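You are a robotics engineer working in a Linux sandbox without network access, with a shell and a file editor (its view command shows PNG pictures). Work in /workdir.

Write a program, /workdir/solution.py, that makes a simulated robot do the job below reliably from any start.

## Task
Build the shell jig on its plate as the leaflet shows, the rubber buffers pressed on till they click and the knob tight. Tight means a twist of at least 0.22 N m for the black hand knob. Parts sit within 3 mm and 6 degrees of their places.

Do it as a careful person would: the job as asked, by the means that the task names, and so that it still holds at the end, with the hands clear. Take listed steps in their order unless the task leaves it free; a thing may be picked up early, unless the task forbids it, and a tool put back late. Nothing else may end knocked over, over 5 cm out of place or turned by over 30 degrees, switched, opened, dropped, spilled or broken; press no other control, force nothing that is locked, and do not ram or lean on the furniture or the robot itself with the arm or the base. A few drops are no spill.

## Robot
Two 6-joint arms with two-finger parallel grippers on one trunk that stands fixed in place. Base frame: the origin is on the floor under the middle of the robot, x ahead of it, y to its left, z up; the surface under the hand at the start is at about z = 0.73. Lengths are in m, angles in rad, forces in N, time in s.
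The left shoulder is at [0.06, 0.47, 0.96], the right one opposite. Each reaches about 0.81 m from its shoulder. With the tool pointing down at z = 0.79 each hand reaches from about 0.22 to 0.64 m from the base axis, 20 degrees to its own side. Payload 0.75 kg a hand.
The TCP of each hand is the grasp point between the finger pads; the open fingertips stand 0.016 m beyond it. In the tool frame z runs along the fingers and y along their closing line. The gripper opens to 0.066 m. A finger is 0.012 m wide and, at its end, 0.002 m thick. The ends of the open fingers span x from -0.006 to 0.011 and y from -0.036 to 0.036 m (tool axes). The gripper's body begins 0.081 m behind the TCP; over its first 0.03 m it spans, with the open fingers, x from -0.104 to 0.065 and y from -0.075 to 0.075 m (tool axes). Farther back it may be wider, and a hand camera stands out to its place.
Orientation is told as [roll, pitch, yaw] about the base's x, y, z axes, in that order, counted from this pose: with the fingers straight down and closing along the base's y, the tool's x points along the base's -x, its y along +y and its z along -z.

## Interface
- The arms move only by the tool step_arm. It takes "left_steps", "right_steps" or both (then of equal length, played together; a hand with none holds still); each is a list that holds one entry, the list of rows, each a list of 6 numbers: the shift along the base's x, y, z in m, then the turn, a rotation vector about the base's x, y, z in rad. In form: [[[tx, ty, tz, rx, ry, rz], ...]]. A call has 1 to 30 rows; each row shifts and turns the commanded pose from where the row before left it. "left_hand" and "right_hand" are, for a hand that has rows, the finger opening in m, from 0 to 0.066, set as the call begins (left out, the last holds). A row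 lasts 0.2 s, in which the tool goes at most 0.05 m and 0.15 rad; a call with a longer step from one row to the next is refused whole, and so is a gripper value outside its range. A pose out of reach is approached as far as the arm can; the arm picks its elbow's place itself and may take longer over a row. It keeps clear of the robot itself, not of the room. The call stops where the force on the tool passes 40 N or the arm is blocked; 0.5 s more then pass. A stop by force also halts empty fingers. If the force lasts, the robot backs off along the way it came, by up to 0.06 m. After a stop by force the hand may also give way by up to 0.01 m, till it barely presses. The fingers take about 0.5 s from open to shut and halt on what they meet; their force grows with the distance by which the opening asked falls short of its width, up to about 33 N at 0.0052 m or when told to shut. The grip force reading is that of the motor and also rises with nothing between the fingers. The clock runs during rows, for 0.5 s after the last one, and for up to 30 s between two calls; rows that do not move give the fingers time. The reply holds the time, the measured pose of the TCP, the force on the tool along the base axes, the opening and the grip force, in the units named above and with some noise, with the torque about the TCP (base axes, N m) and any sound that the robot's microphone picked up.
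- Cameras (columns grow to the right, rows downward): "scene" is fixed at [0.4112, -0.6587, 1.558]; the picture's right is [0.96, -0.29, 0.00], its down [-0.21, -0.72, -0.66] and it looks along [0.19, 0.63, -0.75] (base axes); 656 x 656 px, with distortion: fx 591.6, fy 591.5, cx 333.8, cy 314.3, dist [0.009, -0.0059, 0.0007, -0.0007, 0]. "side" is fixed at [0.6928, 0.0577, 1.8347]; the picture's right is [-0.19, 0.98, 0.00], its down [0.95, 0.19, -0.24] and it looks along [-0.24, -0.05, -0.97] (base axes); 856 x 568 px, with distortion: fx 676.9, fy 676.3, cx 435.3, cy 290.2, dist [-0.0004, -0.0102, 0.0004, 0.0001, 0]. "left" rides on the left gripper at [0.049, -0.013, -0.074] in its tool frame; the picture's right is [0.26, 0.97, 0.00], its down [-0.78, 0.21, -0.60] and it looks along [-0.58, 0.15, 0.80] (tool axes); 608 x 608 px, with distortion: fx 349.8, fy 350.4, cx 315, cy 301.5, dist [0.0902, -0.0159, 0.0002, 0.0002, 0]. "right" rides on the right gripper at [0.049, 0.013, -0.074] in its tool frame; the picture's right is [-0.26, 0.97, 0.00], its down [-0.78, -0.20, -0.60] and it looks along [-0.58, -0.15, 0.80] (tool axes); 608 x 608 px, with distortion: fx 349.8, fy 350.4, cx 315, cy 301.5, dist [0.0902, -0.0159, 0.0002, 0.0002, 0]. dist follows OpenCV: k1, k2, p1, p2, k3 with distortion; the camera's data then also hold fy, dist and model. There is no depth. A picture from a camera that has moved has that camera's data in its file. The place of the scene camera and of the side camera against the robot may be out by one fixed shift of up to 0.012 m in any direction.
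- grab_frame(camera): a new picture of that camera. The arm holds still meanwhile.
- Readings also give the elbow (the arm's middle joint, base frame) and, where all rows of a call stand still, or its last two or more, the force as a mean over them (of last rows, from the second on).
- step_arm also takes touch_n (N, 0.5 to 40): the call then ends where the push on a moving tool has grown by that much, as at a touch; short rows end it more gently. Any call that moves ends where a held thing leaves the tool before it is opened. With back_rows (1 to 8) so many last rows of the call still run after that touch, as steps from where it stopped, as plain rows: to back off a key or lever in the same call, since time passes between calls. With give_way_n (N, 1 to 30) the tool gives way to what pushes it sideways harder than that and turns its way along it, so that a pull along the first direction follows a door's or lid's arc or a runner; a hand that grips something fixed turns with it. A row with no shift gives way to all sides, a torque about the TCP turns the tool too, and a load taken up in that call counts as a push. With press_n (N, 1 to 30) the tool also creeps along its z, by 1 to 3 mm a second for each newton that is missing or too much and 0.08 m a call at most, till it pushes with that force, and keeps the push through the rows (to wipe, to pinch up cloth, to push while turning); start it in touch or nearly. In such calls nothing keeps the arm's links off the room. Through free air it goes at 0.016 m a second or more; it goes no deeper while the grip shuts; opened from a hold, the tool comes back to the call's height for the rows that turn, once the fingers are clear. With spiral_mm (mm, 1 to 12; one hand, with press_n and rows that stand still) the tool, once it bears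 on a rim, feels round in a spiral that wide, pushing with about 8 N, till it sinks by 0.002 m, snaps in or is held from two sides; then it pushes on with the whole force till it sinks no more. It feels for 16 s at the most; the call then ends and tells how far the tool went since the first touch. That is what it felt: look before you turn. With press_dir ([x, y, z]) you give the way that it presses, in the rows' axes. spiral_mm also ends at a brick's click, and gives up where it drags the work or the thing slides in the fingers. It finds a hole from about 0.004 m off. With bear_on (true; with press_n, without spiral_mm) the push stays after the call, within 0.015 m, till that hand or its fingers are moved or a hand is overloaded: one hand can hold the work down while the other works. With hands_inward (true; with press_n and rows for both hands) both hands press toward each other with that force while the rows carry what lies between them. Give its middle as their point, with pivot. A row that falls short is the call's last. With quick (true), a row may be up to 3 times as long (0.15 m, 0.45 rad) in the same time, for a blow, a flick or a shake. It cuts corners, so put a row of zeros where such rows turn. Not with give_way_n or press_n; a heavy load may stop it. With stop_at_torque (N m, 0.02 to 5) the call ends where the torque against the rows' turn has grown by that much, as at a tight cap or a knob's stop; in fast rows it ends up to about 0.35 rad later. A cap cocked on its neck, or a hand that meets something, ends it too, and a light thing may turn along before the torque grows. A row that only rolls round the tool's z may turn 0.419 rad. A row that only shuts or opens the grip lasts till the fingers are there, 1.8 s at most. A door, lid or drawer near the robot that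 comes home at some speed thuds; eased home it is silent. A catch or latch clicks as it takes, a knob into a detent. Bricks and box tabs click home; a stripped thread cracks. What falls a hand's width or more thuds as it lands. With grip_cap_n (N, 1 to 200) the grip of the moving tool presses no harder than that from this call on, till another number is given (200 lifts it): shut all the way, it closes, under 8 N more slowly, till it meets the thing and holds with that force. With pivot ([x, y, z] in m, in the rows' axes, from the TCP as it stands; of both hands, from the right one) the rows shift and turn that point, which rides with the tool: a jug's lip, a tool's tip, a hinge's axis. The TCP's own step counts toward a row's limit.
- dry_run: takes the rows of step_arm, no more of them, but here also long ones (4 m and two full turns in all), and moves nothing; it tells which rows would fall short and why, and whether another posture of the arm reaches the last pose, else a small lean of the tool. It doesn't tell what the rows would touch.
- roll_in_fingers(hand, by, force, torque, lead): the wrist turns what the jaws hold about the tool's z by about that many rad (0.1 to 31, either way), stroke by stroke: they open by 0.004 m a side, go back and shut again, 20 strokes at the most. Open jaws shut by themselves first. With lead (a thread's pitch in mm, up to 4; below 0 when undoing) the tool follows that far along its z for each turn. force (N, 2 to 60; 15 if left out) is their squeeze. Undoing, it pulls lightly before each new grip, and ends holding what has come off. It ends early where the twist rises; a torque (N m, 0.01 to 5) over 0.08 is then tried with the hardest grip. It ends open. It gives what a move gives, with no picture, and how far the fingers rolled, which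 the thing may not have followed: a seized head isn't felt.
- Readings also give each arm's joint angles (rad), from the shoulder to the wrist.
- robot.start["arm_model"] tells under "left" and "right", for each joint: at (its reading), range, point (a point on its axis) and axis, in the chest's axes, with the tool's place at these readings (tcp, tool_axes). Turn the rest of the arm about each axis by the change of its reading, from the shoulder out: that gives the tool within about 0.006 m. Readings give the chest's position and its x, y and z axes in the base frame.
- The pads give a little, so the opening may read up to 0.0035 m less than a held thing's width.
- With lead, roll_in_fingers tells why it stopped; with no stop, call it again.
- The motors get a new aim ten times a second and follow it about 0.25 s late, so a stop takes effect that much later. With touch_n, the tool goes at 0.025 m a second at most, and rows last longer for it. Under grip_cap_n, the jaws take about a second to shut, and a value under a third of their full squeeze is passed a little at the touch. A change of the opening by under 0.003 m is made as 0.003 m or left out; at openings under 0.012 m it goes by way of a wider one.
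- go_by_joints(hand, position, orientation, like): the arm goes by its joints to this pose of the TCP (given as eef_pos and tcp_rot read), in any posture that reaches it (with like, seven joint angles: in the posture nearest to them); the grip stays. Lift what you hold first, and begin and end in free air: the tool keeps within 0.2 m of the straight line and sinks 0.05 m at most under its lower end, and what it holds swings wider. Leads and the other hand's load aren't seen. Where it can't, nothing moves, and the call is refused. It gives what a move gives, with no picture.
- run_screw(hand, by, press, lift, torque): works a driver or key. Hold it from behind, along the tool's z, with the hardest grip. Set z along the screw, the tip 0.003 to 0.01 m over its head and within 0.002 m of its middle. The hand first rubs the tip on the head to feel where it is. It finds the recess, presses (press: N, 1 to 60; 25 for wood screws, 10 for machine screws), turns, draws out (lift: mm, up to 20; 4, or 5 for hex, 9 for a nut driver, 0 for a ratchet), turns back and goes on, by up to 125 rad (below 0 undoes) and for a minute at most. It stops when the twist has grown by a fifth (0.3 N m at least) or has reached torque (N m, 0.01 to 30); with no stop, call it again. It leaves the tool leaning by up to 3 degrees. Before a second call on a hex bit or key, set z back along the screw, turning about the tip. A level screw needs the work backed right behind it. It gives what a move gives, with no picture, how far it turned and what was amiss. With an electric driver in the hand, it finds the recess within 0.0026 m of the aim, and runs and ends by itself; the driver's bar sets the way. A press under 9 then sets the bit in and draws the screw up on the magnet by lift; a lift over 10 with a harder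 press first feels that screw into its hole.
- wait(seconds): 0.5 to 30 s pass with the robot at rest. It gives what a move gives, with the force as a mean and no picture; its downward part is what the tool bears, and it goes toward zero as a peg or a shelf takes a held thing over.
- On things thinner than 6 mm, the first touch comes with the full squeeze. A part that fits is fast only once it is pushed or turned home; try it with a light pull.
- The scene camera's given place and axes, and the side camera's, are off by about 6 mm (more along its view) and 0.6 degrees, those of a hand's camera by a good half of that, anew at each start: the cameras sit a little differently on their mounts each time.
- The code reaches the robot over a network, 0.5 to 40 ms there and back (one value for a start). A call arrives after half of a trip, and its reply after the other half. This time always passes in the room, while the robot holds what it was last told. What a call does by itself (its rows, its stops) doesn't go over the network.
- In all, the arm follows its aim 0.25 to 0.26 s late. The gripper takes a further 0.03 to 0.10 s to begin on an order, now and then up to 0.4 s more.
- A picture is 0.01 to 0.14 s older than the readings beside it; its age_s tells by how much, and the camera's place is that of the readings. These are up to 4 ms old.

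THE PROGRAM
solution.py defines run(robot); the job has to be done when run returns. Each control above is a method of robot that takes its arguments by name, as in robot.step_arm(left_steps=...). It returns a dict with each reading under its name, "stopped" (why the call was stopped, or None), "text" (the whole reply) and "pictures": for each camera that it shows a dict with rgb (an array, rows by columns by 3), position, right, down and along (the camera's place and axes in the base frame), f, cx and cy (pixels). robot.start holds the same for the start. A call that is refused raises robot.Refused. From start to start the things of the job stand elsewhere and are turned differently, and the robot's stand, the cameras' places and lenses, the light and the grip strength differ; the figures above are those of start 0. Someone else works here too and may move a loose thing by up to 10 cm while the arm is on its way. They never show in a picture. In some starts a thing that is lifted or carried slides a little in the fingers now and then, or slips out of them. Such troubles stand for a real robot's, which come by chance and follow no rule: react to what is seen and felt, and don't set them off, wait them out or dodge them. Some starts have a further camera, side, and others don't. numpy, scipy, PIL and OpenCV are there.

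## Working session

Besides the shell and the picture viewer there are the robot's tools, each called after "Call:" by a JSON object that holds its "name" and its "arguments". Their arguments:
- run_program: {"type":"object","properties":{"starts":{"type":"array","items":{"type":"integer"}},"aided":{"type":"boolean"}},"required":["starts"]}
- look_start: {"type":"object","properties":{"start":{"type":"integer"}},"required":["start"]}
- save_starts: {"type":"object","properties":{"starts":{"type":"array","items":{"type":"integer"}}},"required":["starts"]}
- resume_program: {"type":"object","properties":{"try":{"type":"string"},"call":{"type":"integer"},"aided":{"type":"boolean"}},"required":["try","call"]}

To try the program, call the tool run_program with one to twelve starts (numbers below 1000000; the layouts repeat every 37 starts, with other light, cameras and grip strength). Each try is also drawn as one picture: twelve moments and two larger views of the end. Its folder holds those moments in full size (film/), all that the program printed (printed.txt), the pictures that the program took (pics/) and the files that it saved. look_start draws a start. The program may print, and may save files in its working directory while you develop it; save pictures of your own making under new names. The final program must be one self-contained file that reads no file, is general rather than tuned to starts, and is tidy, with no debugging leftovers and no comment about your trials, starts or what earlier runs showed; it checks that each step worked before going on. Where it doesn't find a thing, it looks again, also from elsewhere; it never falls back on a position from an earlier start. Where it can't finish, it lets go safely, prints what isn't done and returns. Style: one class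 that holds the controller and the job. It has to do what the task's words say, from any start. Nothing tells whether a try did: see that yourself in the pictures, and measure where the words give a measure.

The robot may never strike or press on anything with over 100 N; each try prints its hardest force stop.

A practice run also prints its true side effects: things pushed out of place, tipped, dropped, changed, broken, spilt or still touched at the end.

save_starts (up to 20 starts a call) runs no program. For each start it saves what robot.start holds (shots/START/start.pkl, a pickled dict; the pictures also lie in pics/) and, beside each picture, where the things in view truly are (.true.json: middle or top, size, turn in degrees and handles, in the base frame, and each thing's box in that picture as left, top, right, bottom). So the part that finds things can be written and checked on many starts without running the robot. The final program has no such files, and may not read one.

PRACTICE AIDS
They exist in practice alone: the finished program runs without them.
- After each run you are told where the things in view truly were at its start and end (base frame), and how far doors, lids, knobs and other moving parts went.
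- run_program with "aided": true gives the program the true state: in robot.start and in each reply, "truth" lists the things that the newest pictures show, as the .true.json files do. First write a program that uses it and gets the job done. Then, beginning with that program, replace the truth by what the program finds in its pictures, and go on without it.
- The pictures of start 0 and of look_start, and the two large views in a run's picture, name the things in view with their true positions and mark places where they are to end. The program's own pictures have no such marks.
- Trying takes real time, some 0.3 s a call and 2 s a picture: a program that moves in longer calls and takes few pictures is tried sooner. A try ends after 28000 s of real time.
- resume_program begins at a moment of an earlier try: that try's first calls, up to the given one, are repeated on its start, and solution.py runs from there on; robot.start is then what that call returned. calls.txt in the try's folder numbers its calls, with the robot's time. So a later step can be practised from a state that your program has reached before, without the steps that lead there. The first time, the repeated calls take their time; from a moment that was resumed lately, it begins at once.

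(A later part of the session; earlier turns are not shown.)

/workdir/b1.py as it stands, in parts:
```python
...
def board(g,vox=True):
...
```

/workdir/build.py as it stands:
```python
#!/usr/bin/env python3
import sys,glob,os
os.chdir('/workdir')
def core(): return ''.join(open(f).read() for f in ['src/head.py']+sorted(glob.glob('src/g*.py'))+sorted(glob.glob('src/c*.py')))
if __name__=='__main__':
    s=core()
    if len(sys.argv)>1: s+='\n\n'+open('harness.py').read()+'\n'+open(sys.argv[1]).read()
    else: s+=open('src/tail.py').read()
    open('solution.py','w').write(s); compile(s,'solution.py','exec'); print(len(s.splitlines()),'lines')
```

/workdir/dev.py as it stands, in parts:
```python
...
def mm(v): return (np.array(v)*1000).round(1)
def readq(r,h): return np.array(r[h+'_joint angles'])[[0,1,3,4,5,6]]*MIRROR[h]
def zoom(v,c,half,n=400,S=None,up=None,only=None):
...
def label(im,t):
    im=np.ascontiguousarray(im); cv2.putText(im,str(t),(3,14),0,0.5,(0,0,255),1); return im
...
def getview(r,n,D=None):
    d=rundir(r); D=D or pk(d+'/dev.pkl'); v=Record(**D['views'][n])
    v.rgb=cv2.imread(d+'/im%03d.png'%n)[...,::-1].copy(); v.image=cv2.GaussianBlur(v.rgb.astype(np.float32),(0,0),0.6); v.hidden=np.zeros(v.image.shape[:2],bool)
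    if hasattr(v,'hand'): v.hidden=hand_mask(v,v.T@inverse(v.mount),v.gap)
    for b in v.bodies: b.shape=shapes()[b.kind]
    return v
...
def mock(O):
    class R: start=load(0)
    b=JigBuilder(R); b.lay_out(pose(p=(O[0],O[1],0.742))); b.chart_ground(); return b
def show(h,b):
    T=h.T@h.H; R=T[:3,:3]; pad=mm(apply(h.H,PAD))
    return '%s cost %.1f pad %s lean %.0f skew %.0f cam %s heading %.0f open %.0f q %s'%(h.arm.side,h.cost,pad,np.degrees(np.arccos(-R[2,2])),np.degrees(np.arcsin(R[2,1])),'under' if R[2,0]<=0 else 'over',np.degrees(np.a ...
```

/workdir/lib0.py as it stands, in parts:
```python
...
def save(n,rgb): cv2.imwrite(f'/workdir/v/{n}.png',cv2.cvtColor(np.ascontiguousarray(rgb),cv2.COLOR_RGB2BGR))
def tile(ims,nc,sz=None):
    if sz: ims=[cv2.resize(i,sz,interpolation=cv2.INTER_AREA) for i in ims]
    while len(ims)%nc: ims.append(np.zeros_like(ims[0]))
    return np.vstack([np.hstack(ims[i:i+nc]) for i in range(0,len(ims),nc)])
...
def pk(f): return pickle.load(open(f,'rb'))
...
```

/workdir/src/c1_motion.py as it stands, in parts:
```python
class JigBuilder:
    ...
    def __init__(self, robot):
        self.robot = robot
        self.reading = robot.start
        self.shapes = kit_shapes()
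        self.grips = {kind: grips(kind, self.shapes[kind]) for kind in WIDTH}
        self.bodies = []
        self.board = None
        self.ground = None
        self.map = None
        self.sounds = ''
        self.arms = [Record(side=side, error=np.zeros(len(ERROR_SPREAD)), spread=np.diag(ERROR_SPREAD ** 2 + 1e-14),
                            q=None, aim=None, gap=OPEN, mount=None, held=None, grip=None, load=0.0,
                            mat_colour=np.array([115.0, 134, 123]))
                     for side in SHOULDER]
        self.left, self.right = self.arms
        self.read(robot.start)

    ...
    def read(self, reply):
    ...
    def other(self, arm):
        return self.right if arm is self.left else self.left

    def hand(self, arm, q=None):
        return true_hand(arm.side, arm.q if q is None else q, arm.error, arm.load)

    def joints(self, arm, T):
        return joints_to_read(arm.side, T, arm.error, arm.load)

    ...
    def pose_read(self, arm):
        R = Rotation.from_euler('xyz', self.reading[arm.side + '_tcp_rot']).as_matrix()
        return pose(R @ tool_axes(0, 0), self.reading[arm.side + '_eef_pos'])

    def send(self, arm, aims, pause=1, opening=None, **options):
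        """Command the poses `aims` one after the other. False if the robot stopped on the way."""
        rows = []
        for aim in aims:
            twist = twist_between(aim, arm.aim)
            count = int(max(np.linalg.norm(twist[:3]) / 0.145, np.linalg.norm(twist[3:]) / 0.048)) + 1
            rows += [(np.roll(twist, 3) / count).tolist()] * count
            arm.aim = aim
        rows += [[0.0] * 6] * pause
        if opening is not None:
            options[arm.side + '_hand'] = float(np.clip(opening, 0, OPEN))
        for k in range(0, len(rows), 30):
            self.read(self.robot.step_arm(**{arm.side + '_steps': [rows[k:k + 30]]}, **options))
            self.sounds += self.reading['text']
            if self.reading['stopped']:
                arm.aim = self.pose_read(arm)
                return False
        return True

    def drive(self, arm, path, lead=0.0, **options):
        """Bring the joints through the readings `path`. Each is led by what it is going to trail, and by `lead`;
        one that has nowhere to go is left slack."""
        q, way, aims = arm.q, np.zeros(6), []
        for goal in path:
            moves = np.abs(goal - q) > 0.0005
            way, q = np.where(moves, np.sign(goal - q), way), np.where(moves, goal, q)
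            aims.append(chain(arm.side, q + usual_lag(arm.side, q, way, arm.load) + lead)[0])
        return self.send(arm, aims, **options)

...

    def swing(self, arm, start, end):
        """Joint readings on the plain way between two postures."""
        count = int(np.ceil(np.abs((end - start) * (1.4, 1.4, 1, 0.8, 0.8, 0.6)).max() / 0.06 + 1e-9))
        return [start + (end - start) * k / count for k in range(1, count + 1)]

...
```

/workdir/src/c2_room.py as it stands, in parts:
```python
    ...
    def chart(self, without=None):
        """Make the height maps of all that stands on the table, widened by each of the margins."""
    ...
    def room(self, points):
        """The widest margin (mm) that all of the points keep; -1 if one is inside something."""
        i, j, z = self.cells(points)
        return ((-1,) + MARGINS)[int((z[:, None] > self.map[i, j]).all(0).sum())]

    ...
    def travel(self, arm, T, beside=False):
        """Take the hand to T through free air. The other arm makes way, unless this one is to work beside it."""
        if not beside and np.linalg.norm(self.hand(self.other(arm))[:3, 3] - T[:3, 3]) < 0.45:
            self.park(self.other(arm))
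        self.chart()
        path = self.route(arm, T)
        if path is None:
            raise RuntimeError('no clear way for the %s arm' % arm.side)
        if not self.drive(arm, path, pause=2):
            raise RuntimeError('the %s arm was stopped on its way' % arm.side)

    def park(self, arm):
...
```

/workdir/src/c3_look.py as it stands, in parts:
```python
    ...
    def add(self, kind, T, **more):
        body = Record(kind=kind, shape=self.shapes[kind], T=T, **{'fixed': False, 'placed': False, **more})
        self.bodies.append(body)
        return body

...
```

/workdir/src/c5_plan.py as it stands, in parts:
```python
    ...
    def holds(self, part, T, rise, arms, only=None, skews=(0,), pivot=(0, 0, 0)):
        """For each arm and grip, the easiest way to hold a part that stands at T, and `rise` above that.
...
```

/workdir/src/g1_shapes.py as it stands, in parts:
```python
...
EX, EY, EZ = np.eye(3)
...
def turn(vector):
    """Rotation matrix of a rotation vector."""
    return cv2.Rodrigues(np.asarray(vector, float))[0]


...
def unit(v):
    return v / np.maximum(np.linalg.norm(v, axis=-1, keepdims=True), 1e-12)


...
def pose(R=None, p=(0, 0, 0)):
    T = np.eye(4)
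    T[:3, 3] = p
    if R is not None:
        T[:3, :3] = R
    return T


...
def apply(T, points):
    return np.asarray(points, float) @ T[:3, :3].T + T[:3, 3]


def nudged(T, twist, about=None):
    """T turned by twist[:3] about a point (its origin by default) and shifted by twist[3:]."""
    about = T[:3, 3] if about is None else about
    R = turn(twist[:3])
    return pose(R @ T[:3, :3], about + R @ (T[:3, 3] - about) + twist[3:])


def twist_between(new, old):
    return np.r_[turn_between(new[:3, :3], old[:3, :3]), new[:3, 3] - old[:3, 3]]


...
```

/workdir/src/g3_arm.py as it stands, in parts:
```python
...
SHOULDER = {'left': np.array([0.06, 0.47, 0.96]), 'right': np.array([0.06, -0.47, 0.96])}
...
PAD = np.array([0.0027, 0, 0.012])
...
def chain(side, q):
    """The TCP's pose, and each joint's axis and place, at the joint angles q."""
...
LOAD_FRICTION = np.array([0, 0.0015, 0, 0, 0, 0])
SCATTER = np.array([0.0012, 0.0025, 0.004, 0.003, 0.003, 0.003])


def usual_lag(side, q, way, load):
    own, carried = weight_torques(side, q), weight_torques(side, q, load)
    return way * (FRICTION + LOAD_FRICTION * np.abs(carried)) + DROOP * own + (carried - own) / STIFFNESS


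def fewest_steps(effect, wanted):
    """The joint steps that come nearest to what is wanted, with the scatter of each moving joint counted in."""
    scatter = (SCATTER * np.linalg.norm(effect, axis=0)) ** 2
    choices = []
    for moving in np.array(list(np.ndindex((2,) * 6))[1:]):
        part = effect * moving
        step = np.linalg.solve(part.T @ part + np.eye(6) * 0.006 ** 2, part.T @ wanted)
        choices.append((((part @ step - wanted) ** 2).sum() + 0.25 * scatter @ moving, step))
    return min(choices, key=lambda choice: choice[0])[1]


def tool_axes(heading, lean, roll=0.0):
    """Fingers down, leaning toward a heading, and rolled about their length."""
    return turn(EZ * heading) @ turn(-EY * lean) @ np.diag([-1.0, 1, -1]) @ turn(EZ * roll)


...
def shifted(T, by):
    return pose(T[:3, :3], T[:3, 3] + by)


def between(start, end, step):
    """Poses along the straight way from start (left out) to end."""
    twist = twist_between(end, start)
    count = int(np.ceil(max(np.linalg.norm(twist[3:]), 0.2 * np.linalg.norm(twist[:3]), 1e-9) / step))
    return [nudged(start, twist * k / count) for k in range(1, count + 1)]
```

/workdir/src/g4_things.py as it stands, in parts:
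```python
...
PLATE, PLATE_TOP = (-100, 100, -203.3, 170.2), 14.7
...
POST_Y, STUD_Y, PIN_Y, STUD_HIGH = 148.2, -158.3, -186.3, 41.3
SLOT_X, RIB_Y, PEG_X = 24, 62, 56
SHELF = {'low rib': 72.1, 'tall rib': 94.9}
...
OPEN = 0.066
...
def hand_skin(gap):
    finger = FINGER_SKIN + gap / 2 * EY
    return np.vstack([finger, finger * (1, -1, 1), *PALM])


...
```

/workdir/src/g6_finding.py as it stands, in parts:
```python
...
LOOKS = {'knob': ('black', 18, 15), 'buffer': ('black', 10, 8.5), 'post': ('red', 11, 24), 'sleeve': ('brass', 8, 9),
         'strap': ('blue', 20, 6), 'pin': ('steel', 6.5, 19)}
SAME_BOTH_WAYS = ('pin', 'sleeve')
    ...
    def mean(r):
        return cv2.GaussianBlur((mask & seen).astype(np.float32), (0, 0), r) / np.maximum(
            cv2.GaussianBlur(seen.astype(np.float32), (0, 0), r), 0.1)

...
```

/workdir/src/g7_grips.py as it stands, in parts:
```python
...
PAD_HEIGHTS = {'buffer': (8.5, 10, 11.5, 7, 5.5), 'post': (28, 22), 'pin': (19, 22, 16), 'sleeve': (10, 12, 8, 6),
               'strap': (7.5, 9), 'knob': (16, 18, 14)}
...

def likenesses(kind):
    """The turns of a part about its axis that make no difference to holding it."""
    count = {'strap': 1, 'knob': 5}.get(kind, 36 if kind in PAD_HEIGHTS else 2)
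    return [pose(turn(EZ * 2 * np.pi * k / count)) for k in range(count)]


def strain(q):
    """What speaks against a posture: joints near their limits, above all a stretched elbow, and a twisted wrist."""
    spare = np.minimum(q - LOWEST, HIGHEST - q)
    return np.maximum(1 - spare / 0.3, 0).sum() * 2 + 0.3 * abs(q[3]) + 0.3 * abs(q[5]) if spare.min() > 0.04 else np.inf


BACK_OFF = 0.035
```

```bash
cd /workdir && cat > t.py <<'EOF'
from dev import *
A=pk('runs/016_start6/out.pkl'); B=pk('runs/016_start20/out.pkl')
for a,b in list(zip(A,B))[:48]:
    T=chain(a[0],a[5])[0]
    print(a[1],mm(twist_between(chain(a[0],a[4])[0],T)),mm(twist_between(chain(a[0],b[4])[0],T)))
D=pk('runs/016_start6/dev.pkl'); print(D['log'][22][1]); print(D['log'][22][2]['text'])
EOF
python3 t.py | sed 's/  */ /g' | cut -c1-1500; sed -n 22,24p runs/016_start6/calls.txt | cut -c1-700
```

```text
0 [ 2.2 -0.1 2.2 -0.2 0.9 -1.1] [ 0.6 -1.5 0.7 -0.1 -0.6 -1.3]
0 [ 1.7 -1.7 0.1 0.1 0.3 0. ] [ 3.9 -3.2 -0.9 -0.6 -0.8 -0.6]
0 [-2.2 -1.6 0.9 0.9 -0.9 1.2] [-2.1 1.1 2. -0. 0.3 0.6]
0 [-0.8 -3. -0.3 0.2 -0.5 -0.4] [ 4. 0.5 -0.3 -0.1 0.2 -1. ]
0 [ 1.5 -0.8 -3.8 -0.7 0.5 -0.4] [ 1.4 1. 0.2 -1.3 -0.3 -0.8]
0 [ 2.1 -0.4 -3.3 -0.7 0.9 -1.8] [ 3.5 -1. -1.2 0.6 1.5 -0.2]
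0 [-1.9 0.6 -0.6 -0.1 0.8 0.1] [-0.2 -2.2 -1. -0.8 -0.2 0.3]
0 [-1.8 0.2 0. 2.5 2.1 -0.7] [-6.2 -4.4 -0.8 0.3 -0.9 2.5]
1 [-11.1 -8. -3.1 0.6 -3.6 8.9] [-4.2 -4.1 -4. -0.7 -0.4 1.3]
1 [ 2.2 2.8 -3.3 -1.5 0.9 -2.5] [-0.8 2.9 -1.5 -0.1 1.6 1.4]
1 [-2.6 -0.9 -2.9 -1.1 0.5 0.7] [-1.1 -5. -3.9 -1.2 -1.9 2.8]
1 [-3.8 -5.1 -4.5 0.2 -0.1 0.2] [-9.5 -6.4 0.4 0.3 -1.5 3.4]
1 [-5. -3.4 -3.1 -0.1 -0.6 0.9] [-6.1 -5.8 -5.7 1.1 0. 0.2]
1 [-0.7 -3.3 -6.3 -2.4 -0.1 -0.3] [-7.8 -5.9 -1.5 -0.4 -0.9 5.3]
1 [-3.1 -0. -5.1 -1.1 -0.6 -1.9] [-7.4 -7.2 -5.7 -0.1 -1.3 2.4]
1 [-11.2 -5. -1.6 -2. -0.7 4.7] [-7.1 0.5 -5.8 -1.3 -1. -1.3]
2 [-1.6 -0.9 -1.5 -0.9 1.2 -0.6] [-1.2 -1. -0.6 0.4 1.5 -1.2]
2 [-1.3 -1. -5.5 -0.9 -0.3 -1.5] [-4.6 0.2 -6. -0.8 -0.9 -3.3]
2 [-4.4 -2.8 -4.1 -0.8 -0.8 0.1] [-7.5 -3.8 -2.2 -1.7 -0.7 5.6]
2 [ 0.1 2.3 -7.4 -3. 0.8 -1.1] [ 1.4 2. -7.1 -1.6 1.4 -2.8]
2 [-4.3 -4.2 -3. -0.2 0. 2.5] [-3.1 -3.5 -2.6 -1.2 -0.4 0.2]
2 [-1.8 -0. -3.1 -0.6 -0.1 -0.7] [-3.4 -0.2 -7.4 -0.5 0. 2. ]
2 [-5.2 -0.1 -3. -1.8 -0.5 -0.7] [-1.6 3.2 -6.7 -1.5 -0.8 -3.6]
2 [-5.7 -0.1 -3.2 -0.5 -0.2 -0.9] [-6.8 -6.1 -6.6 0.7 -0.5 2.9]
3 [-5.2 -2.6 -5.9 -0.4 1.3 1.4] [-9.9 -3.7 -3.8 0.2 0.9 1.8]
3 [ 2.4 3.6 -6.4 -1.5 1.8 -1.3] [-6.4 -1.8 -5.5 -0.7 -0.5 0.3]
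3 [-6.3 -4. -7.4 0.3 -0.6 3. ] [-4.4 -1.1 -5.3 -0.3 1. 3.1]
3 [ 0.4 -0.4 -6.3 -1.1 0.7 -2.7] [-3.9 -0.6 -5.3 0.1 0.6 2.5]
3 [-1.1 0.8 -1.5 -0.3 0.9 -0.7] [-8.9 -6.5 -4. -1.2 -1.2 3.2]
3 [-3.7 -3.7 -1.9 0.6 1.5 2.4] [-6.5 -6.3 -6. 1.4 0.2 7.6]
3 [-2.6 -2.2 -5.9 -1.2 -0.4 2.1] [-2.8 -5.5 -5.7 -0.1 2.6 4.3]
3 [-8.3 -5.2 -5.2 0.5 0.3 2.7] [-4. -2.2 -2.1 1. 1.6 -1. ]
4 [-2.1 -1.7 -1.6 0.6 0.4 0.1] [-1.6 1.3 -6.4 -0.6 1.1 1.8]
4 [-0.3 1.7 -6.6 0.3 1.5 -2.5] [ 0.8 1.4 -1.2 -0.8 1.4 1.9]
4 [ 3.1 -1.7 -2.4 -0.2 1.3 -0.6] [-3. -2.5 -1.3 -0.6 1.1 3.7]
4 [-2.6 -4.8 -0.1 -0.3 2.6 3.3] [ 2.4 -2.2 -2.7 -1.3 2. 3.8]
4 [-0.9 -0.2 0.4 0.6 1.5 1.7] [-8.8 -7.5 -2.9 -0.6 0.1 5.4]
4 [ 1.3 -0.9 0.8 -0.6 1.2 1.2] [ 6. -1.7 -5.2 0.7 1.9 -1.9]
4 [ 0.1 -3.5 -0.7 -0.2 1.2 1.1] [ 0.4 -4.5 -2.4 0.1 1. 1.4]
4 [-0.9 -3.2 -2.3 0.3 0.8 -1.5] [ 4.1 -0.2 -3.4 -1.2 0. -3.5]
5 [-0.5 -6.8 -4.5 -0.1 1.6 0. ] [-1.5 -3.1 -4.6 -1.8 -0.1 0.2]
5 [ 1.1 0.5 -3.4 -0.6 1.5 -0.9] [-1.3 -0.7 -6. -1.7 -0.1 0.7]
5 [-3.7 -3.1 -3.5 -0.3 0.7 -0.5] [-0.2 0.8 -3.3 -1.1 -0.2 -0.6]
5 [-2.3 -5.9 -4.2 -0. 1. -0. ] [-4.7 -4. -3.1 -1.4 0.2 0.5]
5 [ 1. -0.2 -4. -0.1 0.7 -1. ] [-0.7 -2.5 -3.8 -0.5 -0.5 0.3]
5 [-4.6 -4.5 -6.7 -0.5 0.7 -0.1] [-0.8 -2.6 -3.9 -0.9 -0.2 -0.7]
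5 [-2. -3.7 -1.4 -0.3 1.3 -0.7] [ 0.9 1.6 -5. -1.2 0.3 -0.6]
5 [ 0.4 -3.3 -0.3 0.4 1. -1.9] [-1.4 -0.4 -2.5 -0.6 0. 0.8]
{'left_steps': [[[-0.003913068852650969, 0.004226007239974336, -0.03832827228359503, 0.060176105203258355, 0.044198549488495505, -0.0028798503025109505], [0.0008327501849097474, -0.006780634983074019, 0.02654567087256199, -0.04163016379574591, -0.031546677698594115, 0.0005295876506754573], [0.0008327501849097474, -0.006780634983074019, 0.02654567087256199, -0.04163016379574591, -0.031546677698594115, 0.0005295876506754573], [-0.0006627819968433313, 0.005995170786822313, -0.02378805372081988, 0.03728174053964973, 0.02818499843407784, -0.0004382202525205375], [-0.0006627819968433313, 0.005995170786822313, -0.02378805372081988, 0.03728174053964973, 0.02818499843407784, -0.0004382202525205375], [0.001315271869386514, -0.010709178458686582, 0.041919173855834324, -0.06573110192395178, -0.04981277793531383, 0.0008317501156111779], [-0.0010139580555365013, 0.00917130147702963, -0.036385530146266776, 0.05701856562389232, 0.04310818030779461, -0.0006668308072659675], [0.0009647588139807262, -0.00785503111330739, 0.030743507319647145, -0.04820239551133668, -0.03653062307384083, 0.0006074600091323622], [-0.0007021189545953765, 0.006350488094396638, -0.025191912225682178, 0.03947410372612994, 0.02984499386561497, -0.0004599320217508745], [0.0006140370502689674, -0.004999375909799771, 0.01956527485289017, -0.03067406992062686, -0.023247311875030537, 0.0003854685367487299], [0.0, 0.0, 0.0, 0.0, 0.0, 0.0]]]}
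time_s: 32.3
left_eef_pos: [0.5185, 0.0309, 0.8975]
left_tcp_rot: [0.227, -0.391, -1.313]
left_contact_force: [4.3, -4.2, -4.5]
left_moment: [0.1, -0.08, -0.05]
left_finger_gap: 0.066
left_gripper_force: 0.1
left_joint angles: [0.763, 0.782, 0.0, 0.969, 0.002, 0.944, -0.504]
left_elbow: [0.2431, 0.2952, 1.1309]
right_eef_pos: [0.3088, -0.4459, 1.0354]
right_tcp_rot: [-0.002, 0.016, 0.002]
right_contact_force: [3.8, 1.0, 0.6]
right_moment: [0.01, 0.07, -0.04]
right_finger_gap: 0.066
right_gripper_force: 0.0
right_joint angles: [0.096, -0.346, 0.0, 2.007, 0.0, 1.496, 0.094]
right_elbow: [0.015, -0.474, 1.2622]
left joints allow a turn about the tool's z of: [2.443, -3.491]
chest position: [-0.0001, 0.0, 0.9603]
chest axes: [[1.0, 0.0, 0.0], [0.0, 1.0, 0.0], [0.0, 0.0, 1.0]]
22 29.6 s step_arm
23 32.3 s step_arm
24 33.3 s step_arm
```

```bash
cd /workdir && cat > t.py <<'EOF'
from dev import *
def play(log,side,mode):
    T=None; out=[]
    for name,k,r in log:
        if name=='go_by_joints' and k['hand']==side: T=pose(tool_axes(0,0),k['position'])
        if name=='step_arm' and side+'_steps' in k:
            rows=np.array(k[side+'_steps'][0])
            if isinstance(mode,tuple): rows=np.c_[rows[:,:3].round(mode[0]),rows[:,3:].round(mode[1])]
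            if mode=='sum': rows=rows.sum(0)[None]
            for x in rows: T=nudged(T,np.roll(x,3))
            out.append(T)
    return out
for r in ('016_start6','016_start20'):
  D=pk('runs/%s/dev.pkl'%r)
  for side in SHOULDER:
    ex=play(D['log'],side,None)
    for mode in ((3,3),(4,3),(4,4),(5,5),'sum'):
        p=play(D['log'],side,mode); print(r,side,mode,[mm(twist_between(p[i],ex[i])).tolist() for i in (16,32,-3)])
  break
EOF
python3 t.py
```

```text
016_start6 left (3, 3) [[-5.5, 2.0, 0.3, 0.7, -1.3, -0.4], [-20.9, -9.4, 15.9, -5.6, -10.9, 15.5], [13.5, -1.2, 33.3, -13.1, 4.8, -16.7]]
016_start6 left (4, 3) [[-5.5, 2.0, 0.3, 0.1, 0.1, 0.1], [-20.9, -9.4, 15.9, -0.8, 0.2, -1.0], [13.5, -1.2, 33.3, -0.6, 0.6, -0.3]]
016_start6 left (4, 4) [[-0.1, -0.1, -0.2, 0.1, 0.1, 0.1], [0.8, 1.2, -0.9, -0.8, 0.2, -1.0], [5.1, -0.2, -1.7, -0.6, 0.6, -0.3]]
016_start6 left (5, 5) [[0.0, 0.0, -0.0, -0.0, 0.0, 0.0], [0.0, -0.1, -0.0, 0.0, 0.0, 0.0], [-0.0, -0.3, 0.2, 0.3, -0.0, -0.0]]
016_start6 left sum [[-1.5, 11.2, -4.3, 0.0, 0.0, 0.0], [0.1, 9.2, -3.4, 0.0, 0.0, 0.0], [-0.2, 9.7, -3.6, 0.0, 0.0, 0.0]]
016_start6 right (3, 3) [[0.9, 3.3, -7.7, -0.8, 0.6, 1.1], [3.0, -5.0, -13.6, -0.6, -7.2, 0.5], [-2.6, -22.2, -12.3, -27.3, -5.2, -27.9]]
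016_start6 right (4, 3) [[0.9, 3.3, -7.7, 0.1, -0.1, 0.1], [3.0, -5.0, -13.6, -0.3, 0.1, 0.0], [-2.6, -22.2, -12.3, -0.3, -1.3, 2.4]]
016_start6 right (4, 4) [[0.2, -0.1, 0.2, 0.1, -0.1, 0.1], [0.7, -0.6, 0.8, -0.3, 0.1, 0.0], [1.8, -0.6, 1.6, -0.3, -1.3, 2.4]]
016_start6 right (5, 5) [[0.0, 0.0, 0.0, 0.0, -0.0, -0.0], [-0.1, -0.0, 0.2, 0.0, -0.0, -0.1], [0.2, 0.3, 0.3, 0.1, -0.2, -0.3]]
016_start6 right sum [[-0.6, 0.5, 1.3, 0.0, 0.0, 0.0], [-0.5, 0.6, 1.7, 0.0, 0.0, 0.0], [-2.3, -0.2, 1.4, -0.0, 0.0, 0.0]]
```

```bash
cd /workdir && cat > t.py <<'EOF'
from dev import *
R0=tool_axes(0,0)
def play(log,side,mode):
    T=None; out=[]
    for name,k,r in log:
        if name=='go_by_joints' and k['hand']==side: T=pose(tool_axes(0,0),k['position'])
        if name=='step_arm' and side+'_steps' in k:
            rows=np.array(k[side+'_steps'][0])
            if mode=='rows': rows=rows.round(4)
            for x in rows:
                T=nudged(T,np.roll(x,3))
                if isinstance(mode,int):
                    T=pose(Rotation.from_euler('xyz',Rotation.from_matrix(T[:3,:3]@R0.T).as_euler('xyz').round(mode)).as_matrix()@R0,T[:3,3].round(4))
            out.append((T,readq(r,side),r))
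    return out
for side in SHOULDER:
  for mode in (None,'rows',4,3):
    res=[]
    for r in ('016_start6','016_start20'):
        D=pk('runs/%s/dev.pkl'%r); p=play(D['log'],side,mode); ex=play(D['log'],side,None); O=[o for o in pk('runs/%s/out.pkl'%r) if o[0]==side]
        idx=[2+2*i for i in range(40)]+[81+i for i in range(8)]
        res.append([twist_between(chain(side,o[4])[0],chain(side,o[5])[0])-twist_between(p[i][0],ex[i][0]) for o,i in zip(O,idx)])
    res=np.array(res).reshape(2,6,8,6).mean((0,2)); print(side,mode,*[mm(res[m]) for m in (0,1,3,5)])
EOF
python3 t.py | sed 's/  */ /g'
```

```text
left None [ 0.4 -1. -0.4 -0. 0.2 -0.2] [-5. -3.4 -3.6 -0.6 -0.6 1.6] [-4.4 -2.6 -4.9 -0.2 0.7 1.8] [-1.3 -2.4 -3.8 -0.7 0.5 -0.3]
left rows [ 0.4 -0.8 -0. 0. 0.2 -0.4] [-5.4 -4. -3. -0.1 -0.7 2. ] [-7.1 -3.3 -3.4 0.1 -0.3 2.4] [-6.4 -2.2 -2. 0. 0. -0.1]
left 4 [ 0.3 -1.1 -0.4 0. 0.2 -0.4] [-4.9 -3.7 -3.5 -0.1 -0.7 2. ] [-2.7 -2.6 -4.8 0.1 -0.3 2.4] [-0.6 -2.9 -3.6 0. 0. -0.1]
left 3 [-0.4 -0.7 0.9 0. 0.2 -0.4] [-6.9 -0. -2.3 -0.1 -0.7 2. ] [ -5.2 1.9 -11.4 0.1 -0.3 2.4] [ -5.6 9.1 -13.2 0. 0. -0.1]
right None [ 0.4 -1.8 0.5 0.1 -0.2 0.4] [-0.4 -1.3 2.4 0.5 -0. 0.7] [ 0.7 -2.6 1.6 0.3 -0.1 3.8] [-0.6 0.9 -1. -0.4 -1.6 2.3]
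right rows [ 0.5 -1.7 0.4 0.1 -0.2 0.3] [-0.6 -0.9 2. 0.6 -0.1 0.7] [-0.9 -1.4 0.8 0.5 0.1 2.3] [-2.2 1.4 -2.4 -0.1 -0.4 -0.1]
right 4 [ 0.5 -1.6 0.5 0.1 -0.2 0.3] [-0.3 -1. 2.7 0.6 -0.1 0.7] [ 0.8 -2.2 2.7 0.5 0.1 2.3] [-1. 1. 1.4 -0.1 -0.4 -0.1]
right 3 [ 0.8 -2.8 2.8 0.1 -0.2 0.3] [ 0.6 0.7 6. 0.6 -0.1 0.7] [2.6 5.7 1.9 0.5 0.1 2.3] [ 2.8 4.2 1.3 -0.1 -0.4 -0.1]
```

```bash
cd /workdir && cat > t.py <<'EOF'
from dev import *
r='runs/015_start20'; D=pk(r+'/dev.pkl'); ims=[]
print([(i,v['cam']) for i,v in enumerate(D['views'])][-30:])
for n in range(4,len(D['views'])):
    v=getview(r,n,D)
    if v.cam!='left': continue
    for b in v.bodies:
        if b.kind in('tall rib','low rib') and not b.fixed:
            for x in (-0.024,0.024):
                c=apply(b.T,(x,0,0.01))
                ims.append(label(zoom(v,c,0.025,300),n))
print(len(ims))
v=getview(r,1,D); 
ims=ims[:6]
for n in (1,2,3,5,7):
    v=getview(r,n,D); b=v.bodies[1]; ims.append(label(zoom(v,apply(b.T,(-0.024,-0.006,0.015)),0.03,300),n))
save('a',tile(ims,6,(300,300)))
EOF
python3 t.py
```

```text
[(15, 'right'), (16, 'left'), (17, 'right'), (18, 'left'), (19, 'left'), (20, 'right'), (21, 'left'), (22, 'right'), (23, 'left'), (24, 'right'), (25, 'left'), (26, 'right'), (27, 'left'), (28, 'left'), (29, 'right'), (30, 'left'), (31, 'right'), (32, 'left'), (33, 'right'), (34, 'left'), (35, 'right'), (36, 'left'), (37, 'right'), (38, 'left'), (39, 'right'), (40, 'left'), (41, 'right'), (42, 'left'), (43, 'right'), (44, 'left')]
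16
```

View /workdir/v/a.png

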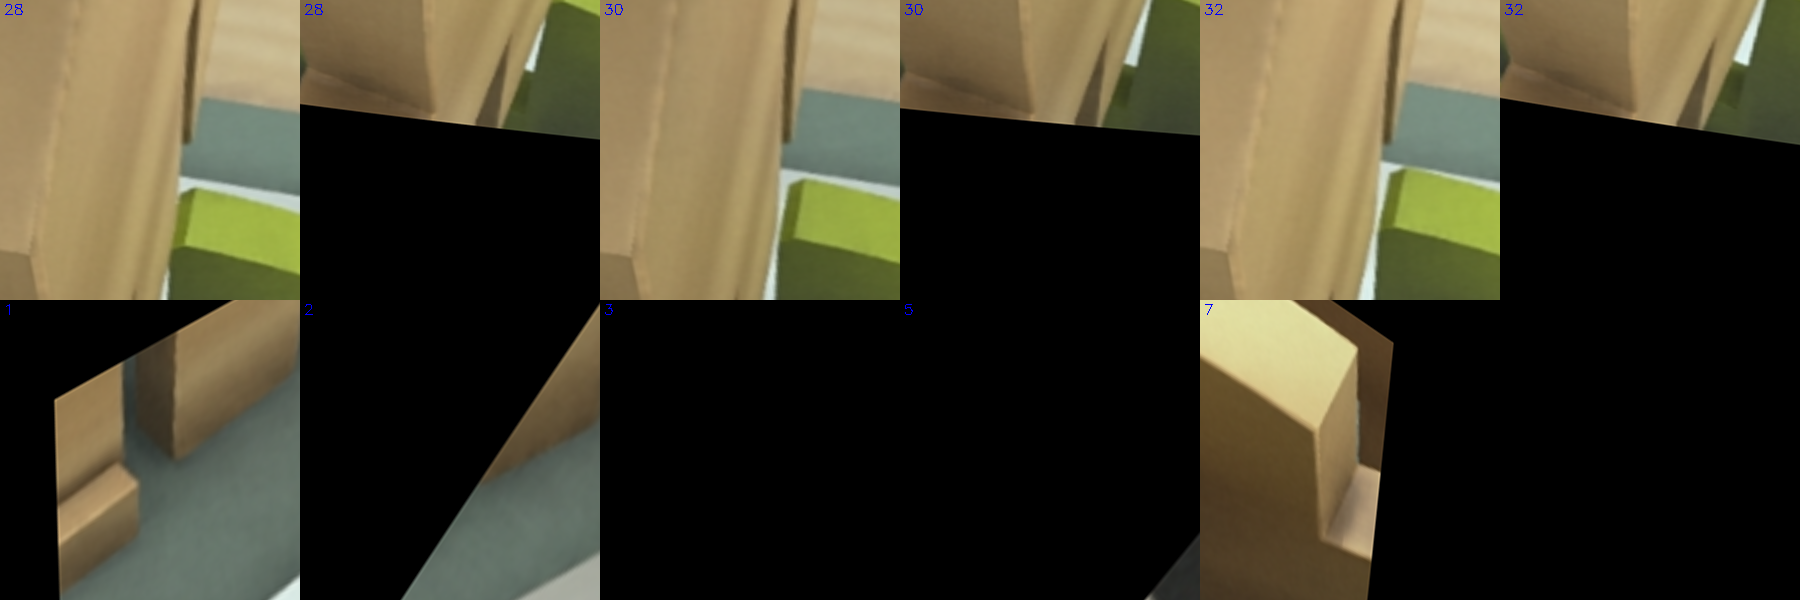

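```bash
cd /workdir
python3 - <<'EOF'
import re
def sub(f,a,b):
    s=open(f).read(); assert a in s,(f,a); open(f,'w').write(s.replace(a,b,1))
def cut(f,a,b,new=''):
    s=open(f).read(); i=s.index(a); j=s.index(b,i) if b else len(s); open(f,'w').write(s[:i]+new+s[j:])
f='src/c1_motion.py'
sub(f,"""            rows += [(np.roll(twist, 3) / count).tolist()] * count
            arm.aim = aim
""","""            for _ in range(count):
                rows.append(np.roll(twist / count, 3).round(4).tolist())
                arm.aim = nudged(arm.aim, np.roll(rows[-1], 3))
""")
sub(f,"q=None, aim=None, gap=OPEN,","q=None, aim=None, way=None, trim=np.zeros((3, 6)), gap=OPEN,")
cut(f,"    def drive(","    def swing(",'''    def drive(self, arm, path, **options):
        """Bring the joints through the readings `path`. Each is led by what it is going to trail;
        one that has nowhere to go is left slack."""
        q, way, aims = arm.q, np.zeros(6, int), []
        for goal in path:
            moves = np.abs(goal - q) > 0.001
            way, q = np.where(moves, np.sign(goal - q), way).astype(int), np.where(moves, goal, q)
            aims.append(chain(arm.side, q + usual_lag(arm.side, q, way, arm.load) + arm.trim[way, range(6)])[0])
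        arm.way = way
        self.send(arm, aims, **options)

    def glide(self, arm, *stops, step=0.006, **options):
        """Move the hand on straight lines through the poses `stops`."""
        vias = [via for ends in zip((self.hand(arm),) + stops, stops) for via in between(*ends, step)]
        self.drive(arm, [self.joints(arm, via) for via in vias], **options)

    def shift(self, arm, by, **options):
        self.glide(arm, shifted(self.hand(arm), by), **options)

    def arrive(self, arm, T, back, points=(PAD,), within=0.0007):
        """Come in to T from `back` till the given points of the hand are in line. The sticky joints repeat
        themselves only on the same way in, so each miss is taken as a trim for the next."""
        along = unit(back)
        for attempt in range(12):
            start = shifted(T, back)
            far = (self.hand(arm)[:3, 3] - T[:3, 3]) @ along > 0.7 * np.linalg.norm(back)
            self.glide(arm, *((T,) if far else (start, start, T)), step=0.005)
            arm.trim[arm.way, range(6)] += 0.5 * (self.joints(arm, T) - arm.q).clip(-0.015, 0.015) * (arm.way != 0)
            off = apply(T, points) - apply(self.hand(arm), points)
            if np.linalg.norm(off - 0.6 * np.outer(off @ along, along), axis=1).max() < within * (1 + 0.08 * attempt):
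                return
        raise RuntimeError('the %s hand does not come to its place' % arm.side)

''')
sub(f,'''"""Command the poses `aims` one after the other. False if the robot stopped on the way."""''','''"""Command the poses `aims` one after the other."""''')
sub(f,"""                arm.aim = self.pose_read(arm)
                return False
        return True
""","""                arm.aim = self.pose_read(arm)
                raise RuntimeError('the %s arm was stopped: %s' % (arm.side, self.reading['stopped']))
""")
f='src/c2_room.py'
sub(f,"""        if not self.drive(arm, path, pause=2):
            raise RuntimeError('the %s arm was stopped on its way' % arm.side)
""","""        arm.trim[:] = 0
        self.drive(arm, path, pause=2)
""")
f='src/g3_arm.py'
sub(f,"SCATTER = np.array([0.0012, 0.0025, 0.004, 0.003, 0.003, 0.003])\n","")
cut(f,"def fewest_steps(","def tool_axes(")
f='src/g7_grips.py'
cut(f,"def likenesses(","def strain(",'''def likenesses(kind):
    """The turns of a part that make no difference to it."""
    count = {'strap': 1, 'knob': 5}.get(kind, 36 if kind in PAD_HEIGHTS else 2)
    spins = [pose(turn(EZ * 2 * np.pi * k / count)) for k in range(count)]
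    if kind in SAME_BOTH_WAYS:
        spins += [spin @ pose(turn(EX * np.pi), EZ * LOOKS[kind][2] / 500) for spin in spins]
    return spins


''')
cut(f,"BACK_OFF = 0.035",None,'''# ---------------------------------------------------------------- the leaflet
BACK_OFF, HOVER = 0.035, 0.012


def place(kind, at, entries=(), points=((0, 0, 0),), heading=0.0, host=None):
    """Where a part goes (mm, on the board or on the part at the place `host`), how high above that it meets
    each mouth that it has to enter, and which of its points must be in line there."""
    return Record(kind=kind, T=pose(turn(EZ * heading), np.array(at) / 1000), entries=np.array(entries) / 1000,
                  points=np.array(points) / 1000, host=host, part=None)


def leaflet():
    """The places of all parts, in the order in which they are filled."""
    tab, slots = ((-60, 0, -10), (60, 0, -10)), ((-SLOT_X, 0, 0), (SLOT_X, 0, 0))
    long_ribs = [place('long rib', (x, 0, PLATE_TOP), [10], tab, np.pi / 2) for x in (SLOT_X, -SLOT_X)]
    cross_ribs = [place(kind, (0, y, PLATE_TOP), [top, 54.6], slots)
                  for kind, y, top in (('tall rib', 0, 130), ('low rib', -RIB_Y, 113), ('low rib', RIB_Y, 113))]
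    buffers = [place('buffer', (x, 0, SHELF[rib.kind]), [10], host=rib) for rib in cross_ribs for x in (PEG_X, -PEG_X)]
    return long_ribs + cross_ribs + buffers + [
        place('post', (0, POST_Y, PLATE_TOP - 10), [10]),
        place('sleeve', (0, STUD_Y, PLATE_TOP), [STUD_HIGH]),
        place('pin', (0, PIN_Y, PLATE_TOP - 10), [10]),
        place('strap', (0, STUD_Y - 3.5, PLATE_TOP + 18), [STUD_HIGH - 18, 10], ((3.5, 0, 0), (-24.6, 0, 0)), np.pi / 2),
        place('knob', (0, STUD_Y, PLATE_TOP + 30), [STUD_HIGH - 30])]


''')
EOF
cat > t.py <<'EOF'
from dev import *
for O in ((0.52,0.03),(0.52,0.08),(0.52,0.13),(0.47,0.03),(0.47,0.13),(0.42,0.03),(0.42,0.13)):
    b=mock(O); del b.bodies[1:]; print(O)
    for pl in leaflet():
        T=(pl.host.part.T if pl.host else b.board.T)@pl.T; pl.part=b.add(pl.kind,T)
        if 'rib' in pl.kind: continue
        t=time.time(); H=b.holds(pl.part,T,pl.entries[0]+HOVER,b.arms)
        s=''
        for a in b.arms:
            hs=[h for h in H.values() if h.arm is a]
            if hs: h=min(hs,key=lambda h:h.cost); le=[np.degrees(np.arccos(-(h.T@h.H)[2,2])) for h in hs]; s+=' %s n%d cost %.1f lean %.0f (%.0f..%.0f)'%(a.side[0],len(hs),h.cost,np.degrees(np.arccos(-(h.T@h.H)[2,2])),min(le),max(le))
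        print('  ',pl.kind,mm(T[:2,3]-O),'%.1fs'%(time.time()-t),s)
EOF
python3 t.py
```

```text
(0.52, 0.03)
   buffer [56.  0.] 1.3s 
   buffer [-56.   0.] 2.9s  l n90 cost 0.2 lean 12 (6..54) r n70 cost 0.8 lean 36 (18..54)
   buffer [ 56. -62.] 1.8s 
   buffer [-56. -62.] 2.3s  l n70 cost 0.8 lean 36 (18..54) r n90 cost 0.9 lean 24 (6..54)
   buffer [56. 62.] 1.4s 
   buffer [-56.  62.] 2.0s  l n100 cost 0.2 lean 6 (0..54) r n45 cost 2.3 lean 48 (30..54)
   post [  0.  148.2] 0.8s  l n40 cost 0.1 lean 18 (0..54)
   sleeve [   0.  -158.3] 4.5s  r n144 cost 0.1 lean 12 (0..54)
   pin [   0.  -186.3] 3.8s  r n106 cost 0.3 lean 18 (0..54)
   strap [   0.  -161.8] 0.4s  r n118 cost 0.6 lean 18 (0..48)
   knob [   0.  -158.3] 0.6s  r n114 cost 0.0 lean 12 (0..54)
(0.52, 0.08)
   buffer [56.  0.] 1.0s  l n2 cost 4.3 lean 24 (24..24)
   buffer [-56.   0.] 2.5s  l n100 cost 0.2 lean 12 (0..54) r n50 cost 1.7 lean 42 (30..54)
   buffer [ 56. -62.] 1.4s 
   buffer [-56. -62.] 2.6s  l n90 cost 0.3 lean 18 (6..54) r n76 cost 0.8 lean 36 (12..54)
   buffer [56. 62.] 1.7s  l n7 cost 2.4 lean 12 (12..18)
   buffer [-56.  62.] 1.5s  l n100 cost 0.1 lean 6 (0..54) r n3 cost 5.8 lean 54 (54..54)
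   post [  0.  148.2] 0.9s  l n40 cost 0.3 lean 18 (0..54)
   sleeve [   0.  -158.3] 5.9s  r n128 cost 0.2 lean 24 (6..54)
   pin [   0.  -186.3] 3.9s  r n106 cost 0.2 lean 18 (0..54)
   strap [   0.  -161.8] 0.4s  r n92 cost 1.2 lean 24 (6..48)
   knob [   0.  -158.3] 0.9s  r n105 cost 0.1 lean 18 (6..54)
(0.52, 0.13)
   buffer [56.  0.] 1.8s  l n17 cost 1.3 lean 18 (12..24)
   buffer [-56.   0.] 2.0s  l n100 cost 0.2 lean 12 (0..54) r n30 cost 3.2 lean 54 (42..54)
   buffer [ 56. -62.] 1.9s 
   buffer [-56. -62.] 2.4s  l n100 cost 0.3 lean 6 (0..54) r n60 cost 1.6 lean 42 (24..54)
   buffer [56. 62.] 2.2s  l n27 cost 0.7 lean 6 (0..18)
   buffer [-56.  62.] 1.7s  l n100 cost 0.1 lean 6 (0..54)
   post [  0.  148.2] 0.9s  l n40 cost 0.7 lean 18 (0..54)
   sleeve [   0.  -158.3] 6.0s  r n96 cost 1.0 lean 24 (18..54)
   pin [   0.  -186.3] 4.1s  r n82 cost 0.6 lean 24 (12..54)
   strap [   0.  -161.8] 0.3s  r n64 cost 1.9 lean 30 (18..48)
   knob [   0.  -158.3] 1.0s  r n57 cost 0.4 lean 30 (18..54)
(0.47, 0.03)
   buffer [56.  0.] 1.8s  l n2 cost 4.4 lean 24 (24..24)
   buffer [-56.   0.] 2.9s  l n100 cost 0.3 lean 12 (0..54) r n80 cost 0.7 lean 30 (12..54)
   buffer [ 56. -62.] 2.0s 
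   buffer [-56. -62.] 3.2s  l n80 cost 0.6 lean 18 (12..54) r n100 cost 0.2 lean 6 (0..54)
   buffer [56. 62.] 2.4s  l n17 cost 2.0 lean 12 (6..18)
   buffer [-56.  62.] 2.7s  l n100 cost 0.2 lean 6 (0..54) r n60 cost 1.6 lean 42 (24..54)
   post [  0.  148.2] 1.0s  l n40 cost 0.4 lean 12 (0..54)
   sleeve [   0.  -158.3] 5.2s  r n144 cost 0.0 lean 6 (0..54)
   pin [   0.  -186.3] 3.3s  r n106 cost 0.2 lean 0 (0..54)
   strap [   0.  -161.8] 0.5s  r n119 cost 0.3 lean 0 (0..48)
   knob [   0.  -158.3] 0.7s  r n114 cost 0.0 lean 0 (0..54)
(0.47, 0.13)
   buffer [56.  0.] 2.6s  l n37 cost 0.2 lean 6 (0..24)
   buffer [-56.   0.] 2.1s  l n100 cost 0.2 lean 12 (0..54) r n40 cost 2.6 lean 48 (36..54)
   buffer [ 56. -62.] 2.1s  l n10 cost 1.9 lean 12 (6..18)
   buffer [-56. -62.] 2.2s  l n100 cost 0.3 lean 6 (0..54) r n70 cost 1.0 lean 36 (18..54)
   buffer [56. 62.] 2.1s  l n60 cost 0.3 lean 6 (0..30)
   buffer [-56.  62.] 2.0s  l n100 cost 0.1 lean 6 (0..54)
   post [  0.  148.2] 0.9s  l n40 cost 0.7 lean 6 (0..54)
   sleeve [   0.  -158.3] 7.0s  l n46 cost 3.0 lean 36 (36..54) r n128 cost 0.2 lean 24 (6..54)
   pin [   0.  -186.3] 4.1s  r n106 cost 0.1 lean 18 (0..54)
   strap [   0.  -161.8] 0.4s  r n96 cost 0.9 lean 24 (0..48)
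   knob [   0.  -158.3] 0.8s  l n38 cost 1.3 lean 24 (18..54) r n108 cost 0.2 lean 18 (6..54)
(0.42, 0.03)
   buffer [56.  0.] 3.0s  l n23 cost 1.2 lean 12 (6..24)
   buffer [-56.   0.] 3.3s  l n100 cost 0.3 lean 12 (0..54) r n100 cost 0.3 lean 12 (0..54)
   buffer [ 56. -62.] 3.3s  r n17 cost 2.6 lean 12 (6..18)
   buffer [-56. -62.] 2.8s  l n100 cost 0.4 lean 18 (0..54) r n100 cost 0.2 lean 6 (0..54)
   buffer [56. 62.] 3.0s  l n70 cost 0.3 lean 6 (0..36)
   buffer [-56.  62.] 2.8s  l n100 cost 0.2 lean 6 (0..54) r n70 cost 1.1 lean 36 (18..54)
   post [  0.  148.2] 1.0s  l n40 cost 0.5 lean 12 (0..54)
   sleeve [   0.  -158.3] 5.1s  r n144 cost 0.0 lean 0 (0..54)
   pin [   0.  -186.3] 3.4s  r n106 cost 0.2 lean 0 (0..54)
   strap [   0.  -161.8] 0.5s  r n119 cost 0.2 lean 0 (0..48)
   knob [   0.  -158.3] 0.6s  r n114 cost 0.0 lean 0 (0..54)
(0.42, 0.13)
   buffer [56.  0.] 2.3s  l n90 cost 0.2 lean 6 (0..48)
   buffer [-56.   0.] 2.7s  l n100 cost 0.3 lean 6 (0..54) r n51 cost 2.0 lean 42 (24..54)
   buffer [ 56. -62.] 3.2s  l n40 cost 0.6 lean 6 (0..24)
   buffer [-56. -62.] 3.2s  l n100 cost 0.3 lean 6 (0..54) r n80 cost 0.7 lean 24 (12..54)
   buffer [56. 62.] 2.5s  l n82 cost 0.1 lean 12 (0..48)
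   buffer [-56.  62.] 2.6s  l n100 cost 0.2 lean 6 (0..54)
   post [  0.  148.2] 0.9s  l n40 cost 0.5 lean 0 (0..54)
   sleeve [   0.  -158.3] 8.1s  l n86 cost 2.3 lean 36 (12..54) r n144 cost 0.1 lean 12 (0..54)
   pin [   0.  -186.3] 3.3s  l n22 cost 2.8 lean 18 (18..48) r n106 cost 0.1 lean 18 (0..54)
   strap [   0.  -161.8] 0.3s  l n1 cost 6.0 lean 12 (12..12) r n116 cost 0.3 lean 12 (0..48)
   knob [   0.  -158.3] 0.6s  l n66 cost 0.6 lean 18 (6..54) r n114 cost 0.2 lean 12 (0..54)
```

```bash
cd /workdir && cat > t.py <<'EOF'
from dev import *
for O in ((0.52,0.03),(0.52,0.08),(0.52,0.13),(0.47,0.03)):
    b=mock(O); del b.bodies[1:]; print(O)
    for pl in leaflet()[:11]:
        T=(pl.host.part.T if pl.host else b.board.T)@pl.T; pl.part=b.add(pl.kind,T)
        if 'rib' in pl.kind or pl.T[0,3]<0: continue
        for sk in (3,6,9,12,15,18,21):
            s=np.radians(sk); H=b.holds(pl.part,T,pl.entries[0]+HOVER,b.arms,skews=(s,-s),pivot=(0,0,0.008))
            if H and min(h.cost for h in H.values())<10*s+3.5:
                h=min(H.values(),key=lambda h:h.cost); b.chart(without=pl.part); print('  ',mm(T[:2,3]-O),sk,len(H),show(h,b),'room',b.room(apply(h.T@h.H,hand_skin(h.opening)))); break
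        else: print('  ',mm(T[:2,3]-O),'none')
EOF
python3 t.py
```

```text
(0.52, 0.03)
   [56.  0.] none
   [ 56. -62.] none
   [56. 62.] 12 17 left cost 4.4 pad [ 0.  0. 10.] lean 17 skew -12 cam under heading 13 open 32 q [-0.63  0.98  0.72  0.01  1.15 -0.83] room 5
(0.52, 0.08)
   [56.  0.] 6 6 left cost 4.4 pad [ 0.   0.  11.5] lean 19 skew -6 cam under heading -8 open 32 q [-0.66  0.97  0.65  0.06  1.19 -0.52] room 3
   [ 56. -62.] none
   [56. 62.] 3 17 left cost 2.6 pad [ 0.  0. 10.] lean 12 skew -3 cam under heading 11 open 32 q [-0.6   0.94  0.78  0.12  1.24 -0.81] room 3
(0.52, 0.13)
   [56.  0.] 3 16 left cost 1.8 pad [0.  0.  8.5] lean 18 skew -3 cam under heading 1 open 32 q [-0.63  0.85  0.89  0.16  1.12 -0.69] room 3
   [ 56. -62.] none
   [56. 62.] 3 28 left cost 1.2 pad [0.  0.  8.5] lean 7 skew -3 cam under heading 10 open 32 q [-0.5   0.88  0.88  0.03  1.27 -0.68] room 5
(0.47, 0.03)
   [56.  0.] 6 6 left cost 3.8 pad [ 0.   0.  11.5] lean 19 skew -6 cam under heading -8 open 32 q [-0.79  0.94  0.71  0.1   1.18 -0.65] room 3
   [ 56. -62.] 12 17 right cost 4.5 pad [ 0.  0. 10.] lean 17 skew 12 cam under heading -13 open 32 q [ 0.77  0.98  0.71 -0.05  1.16  0.98] room 5
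   [56. 62.] 3 28 left cost 1.8 pad [0.  0.  8.5] lean 7 skew -3 cam under heading 10 open 32 q [-0.69  0.97  0.71  0.05  1.35 -0.88] room 5
```

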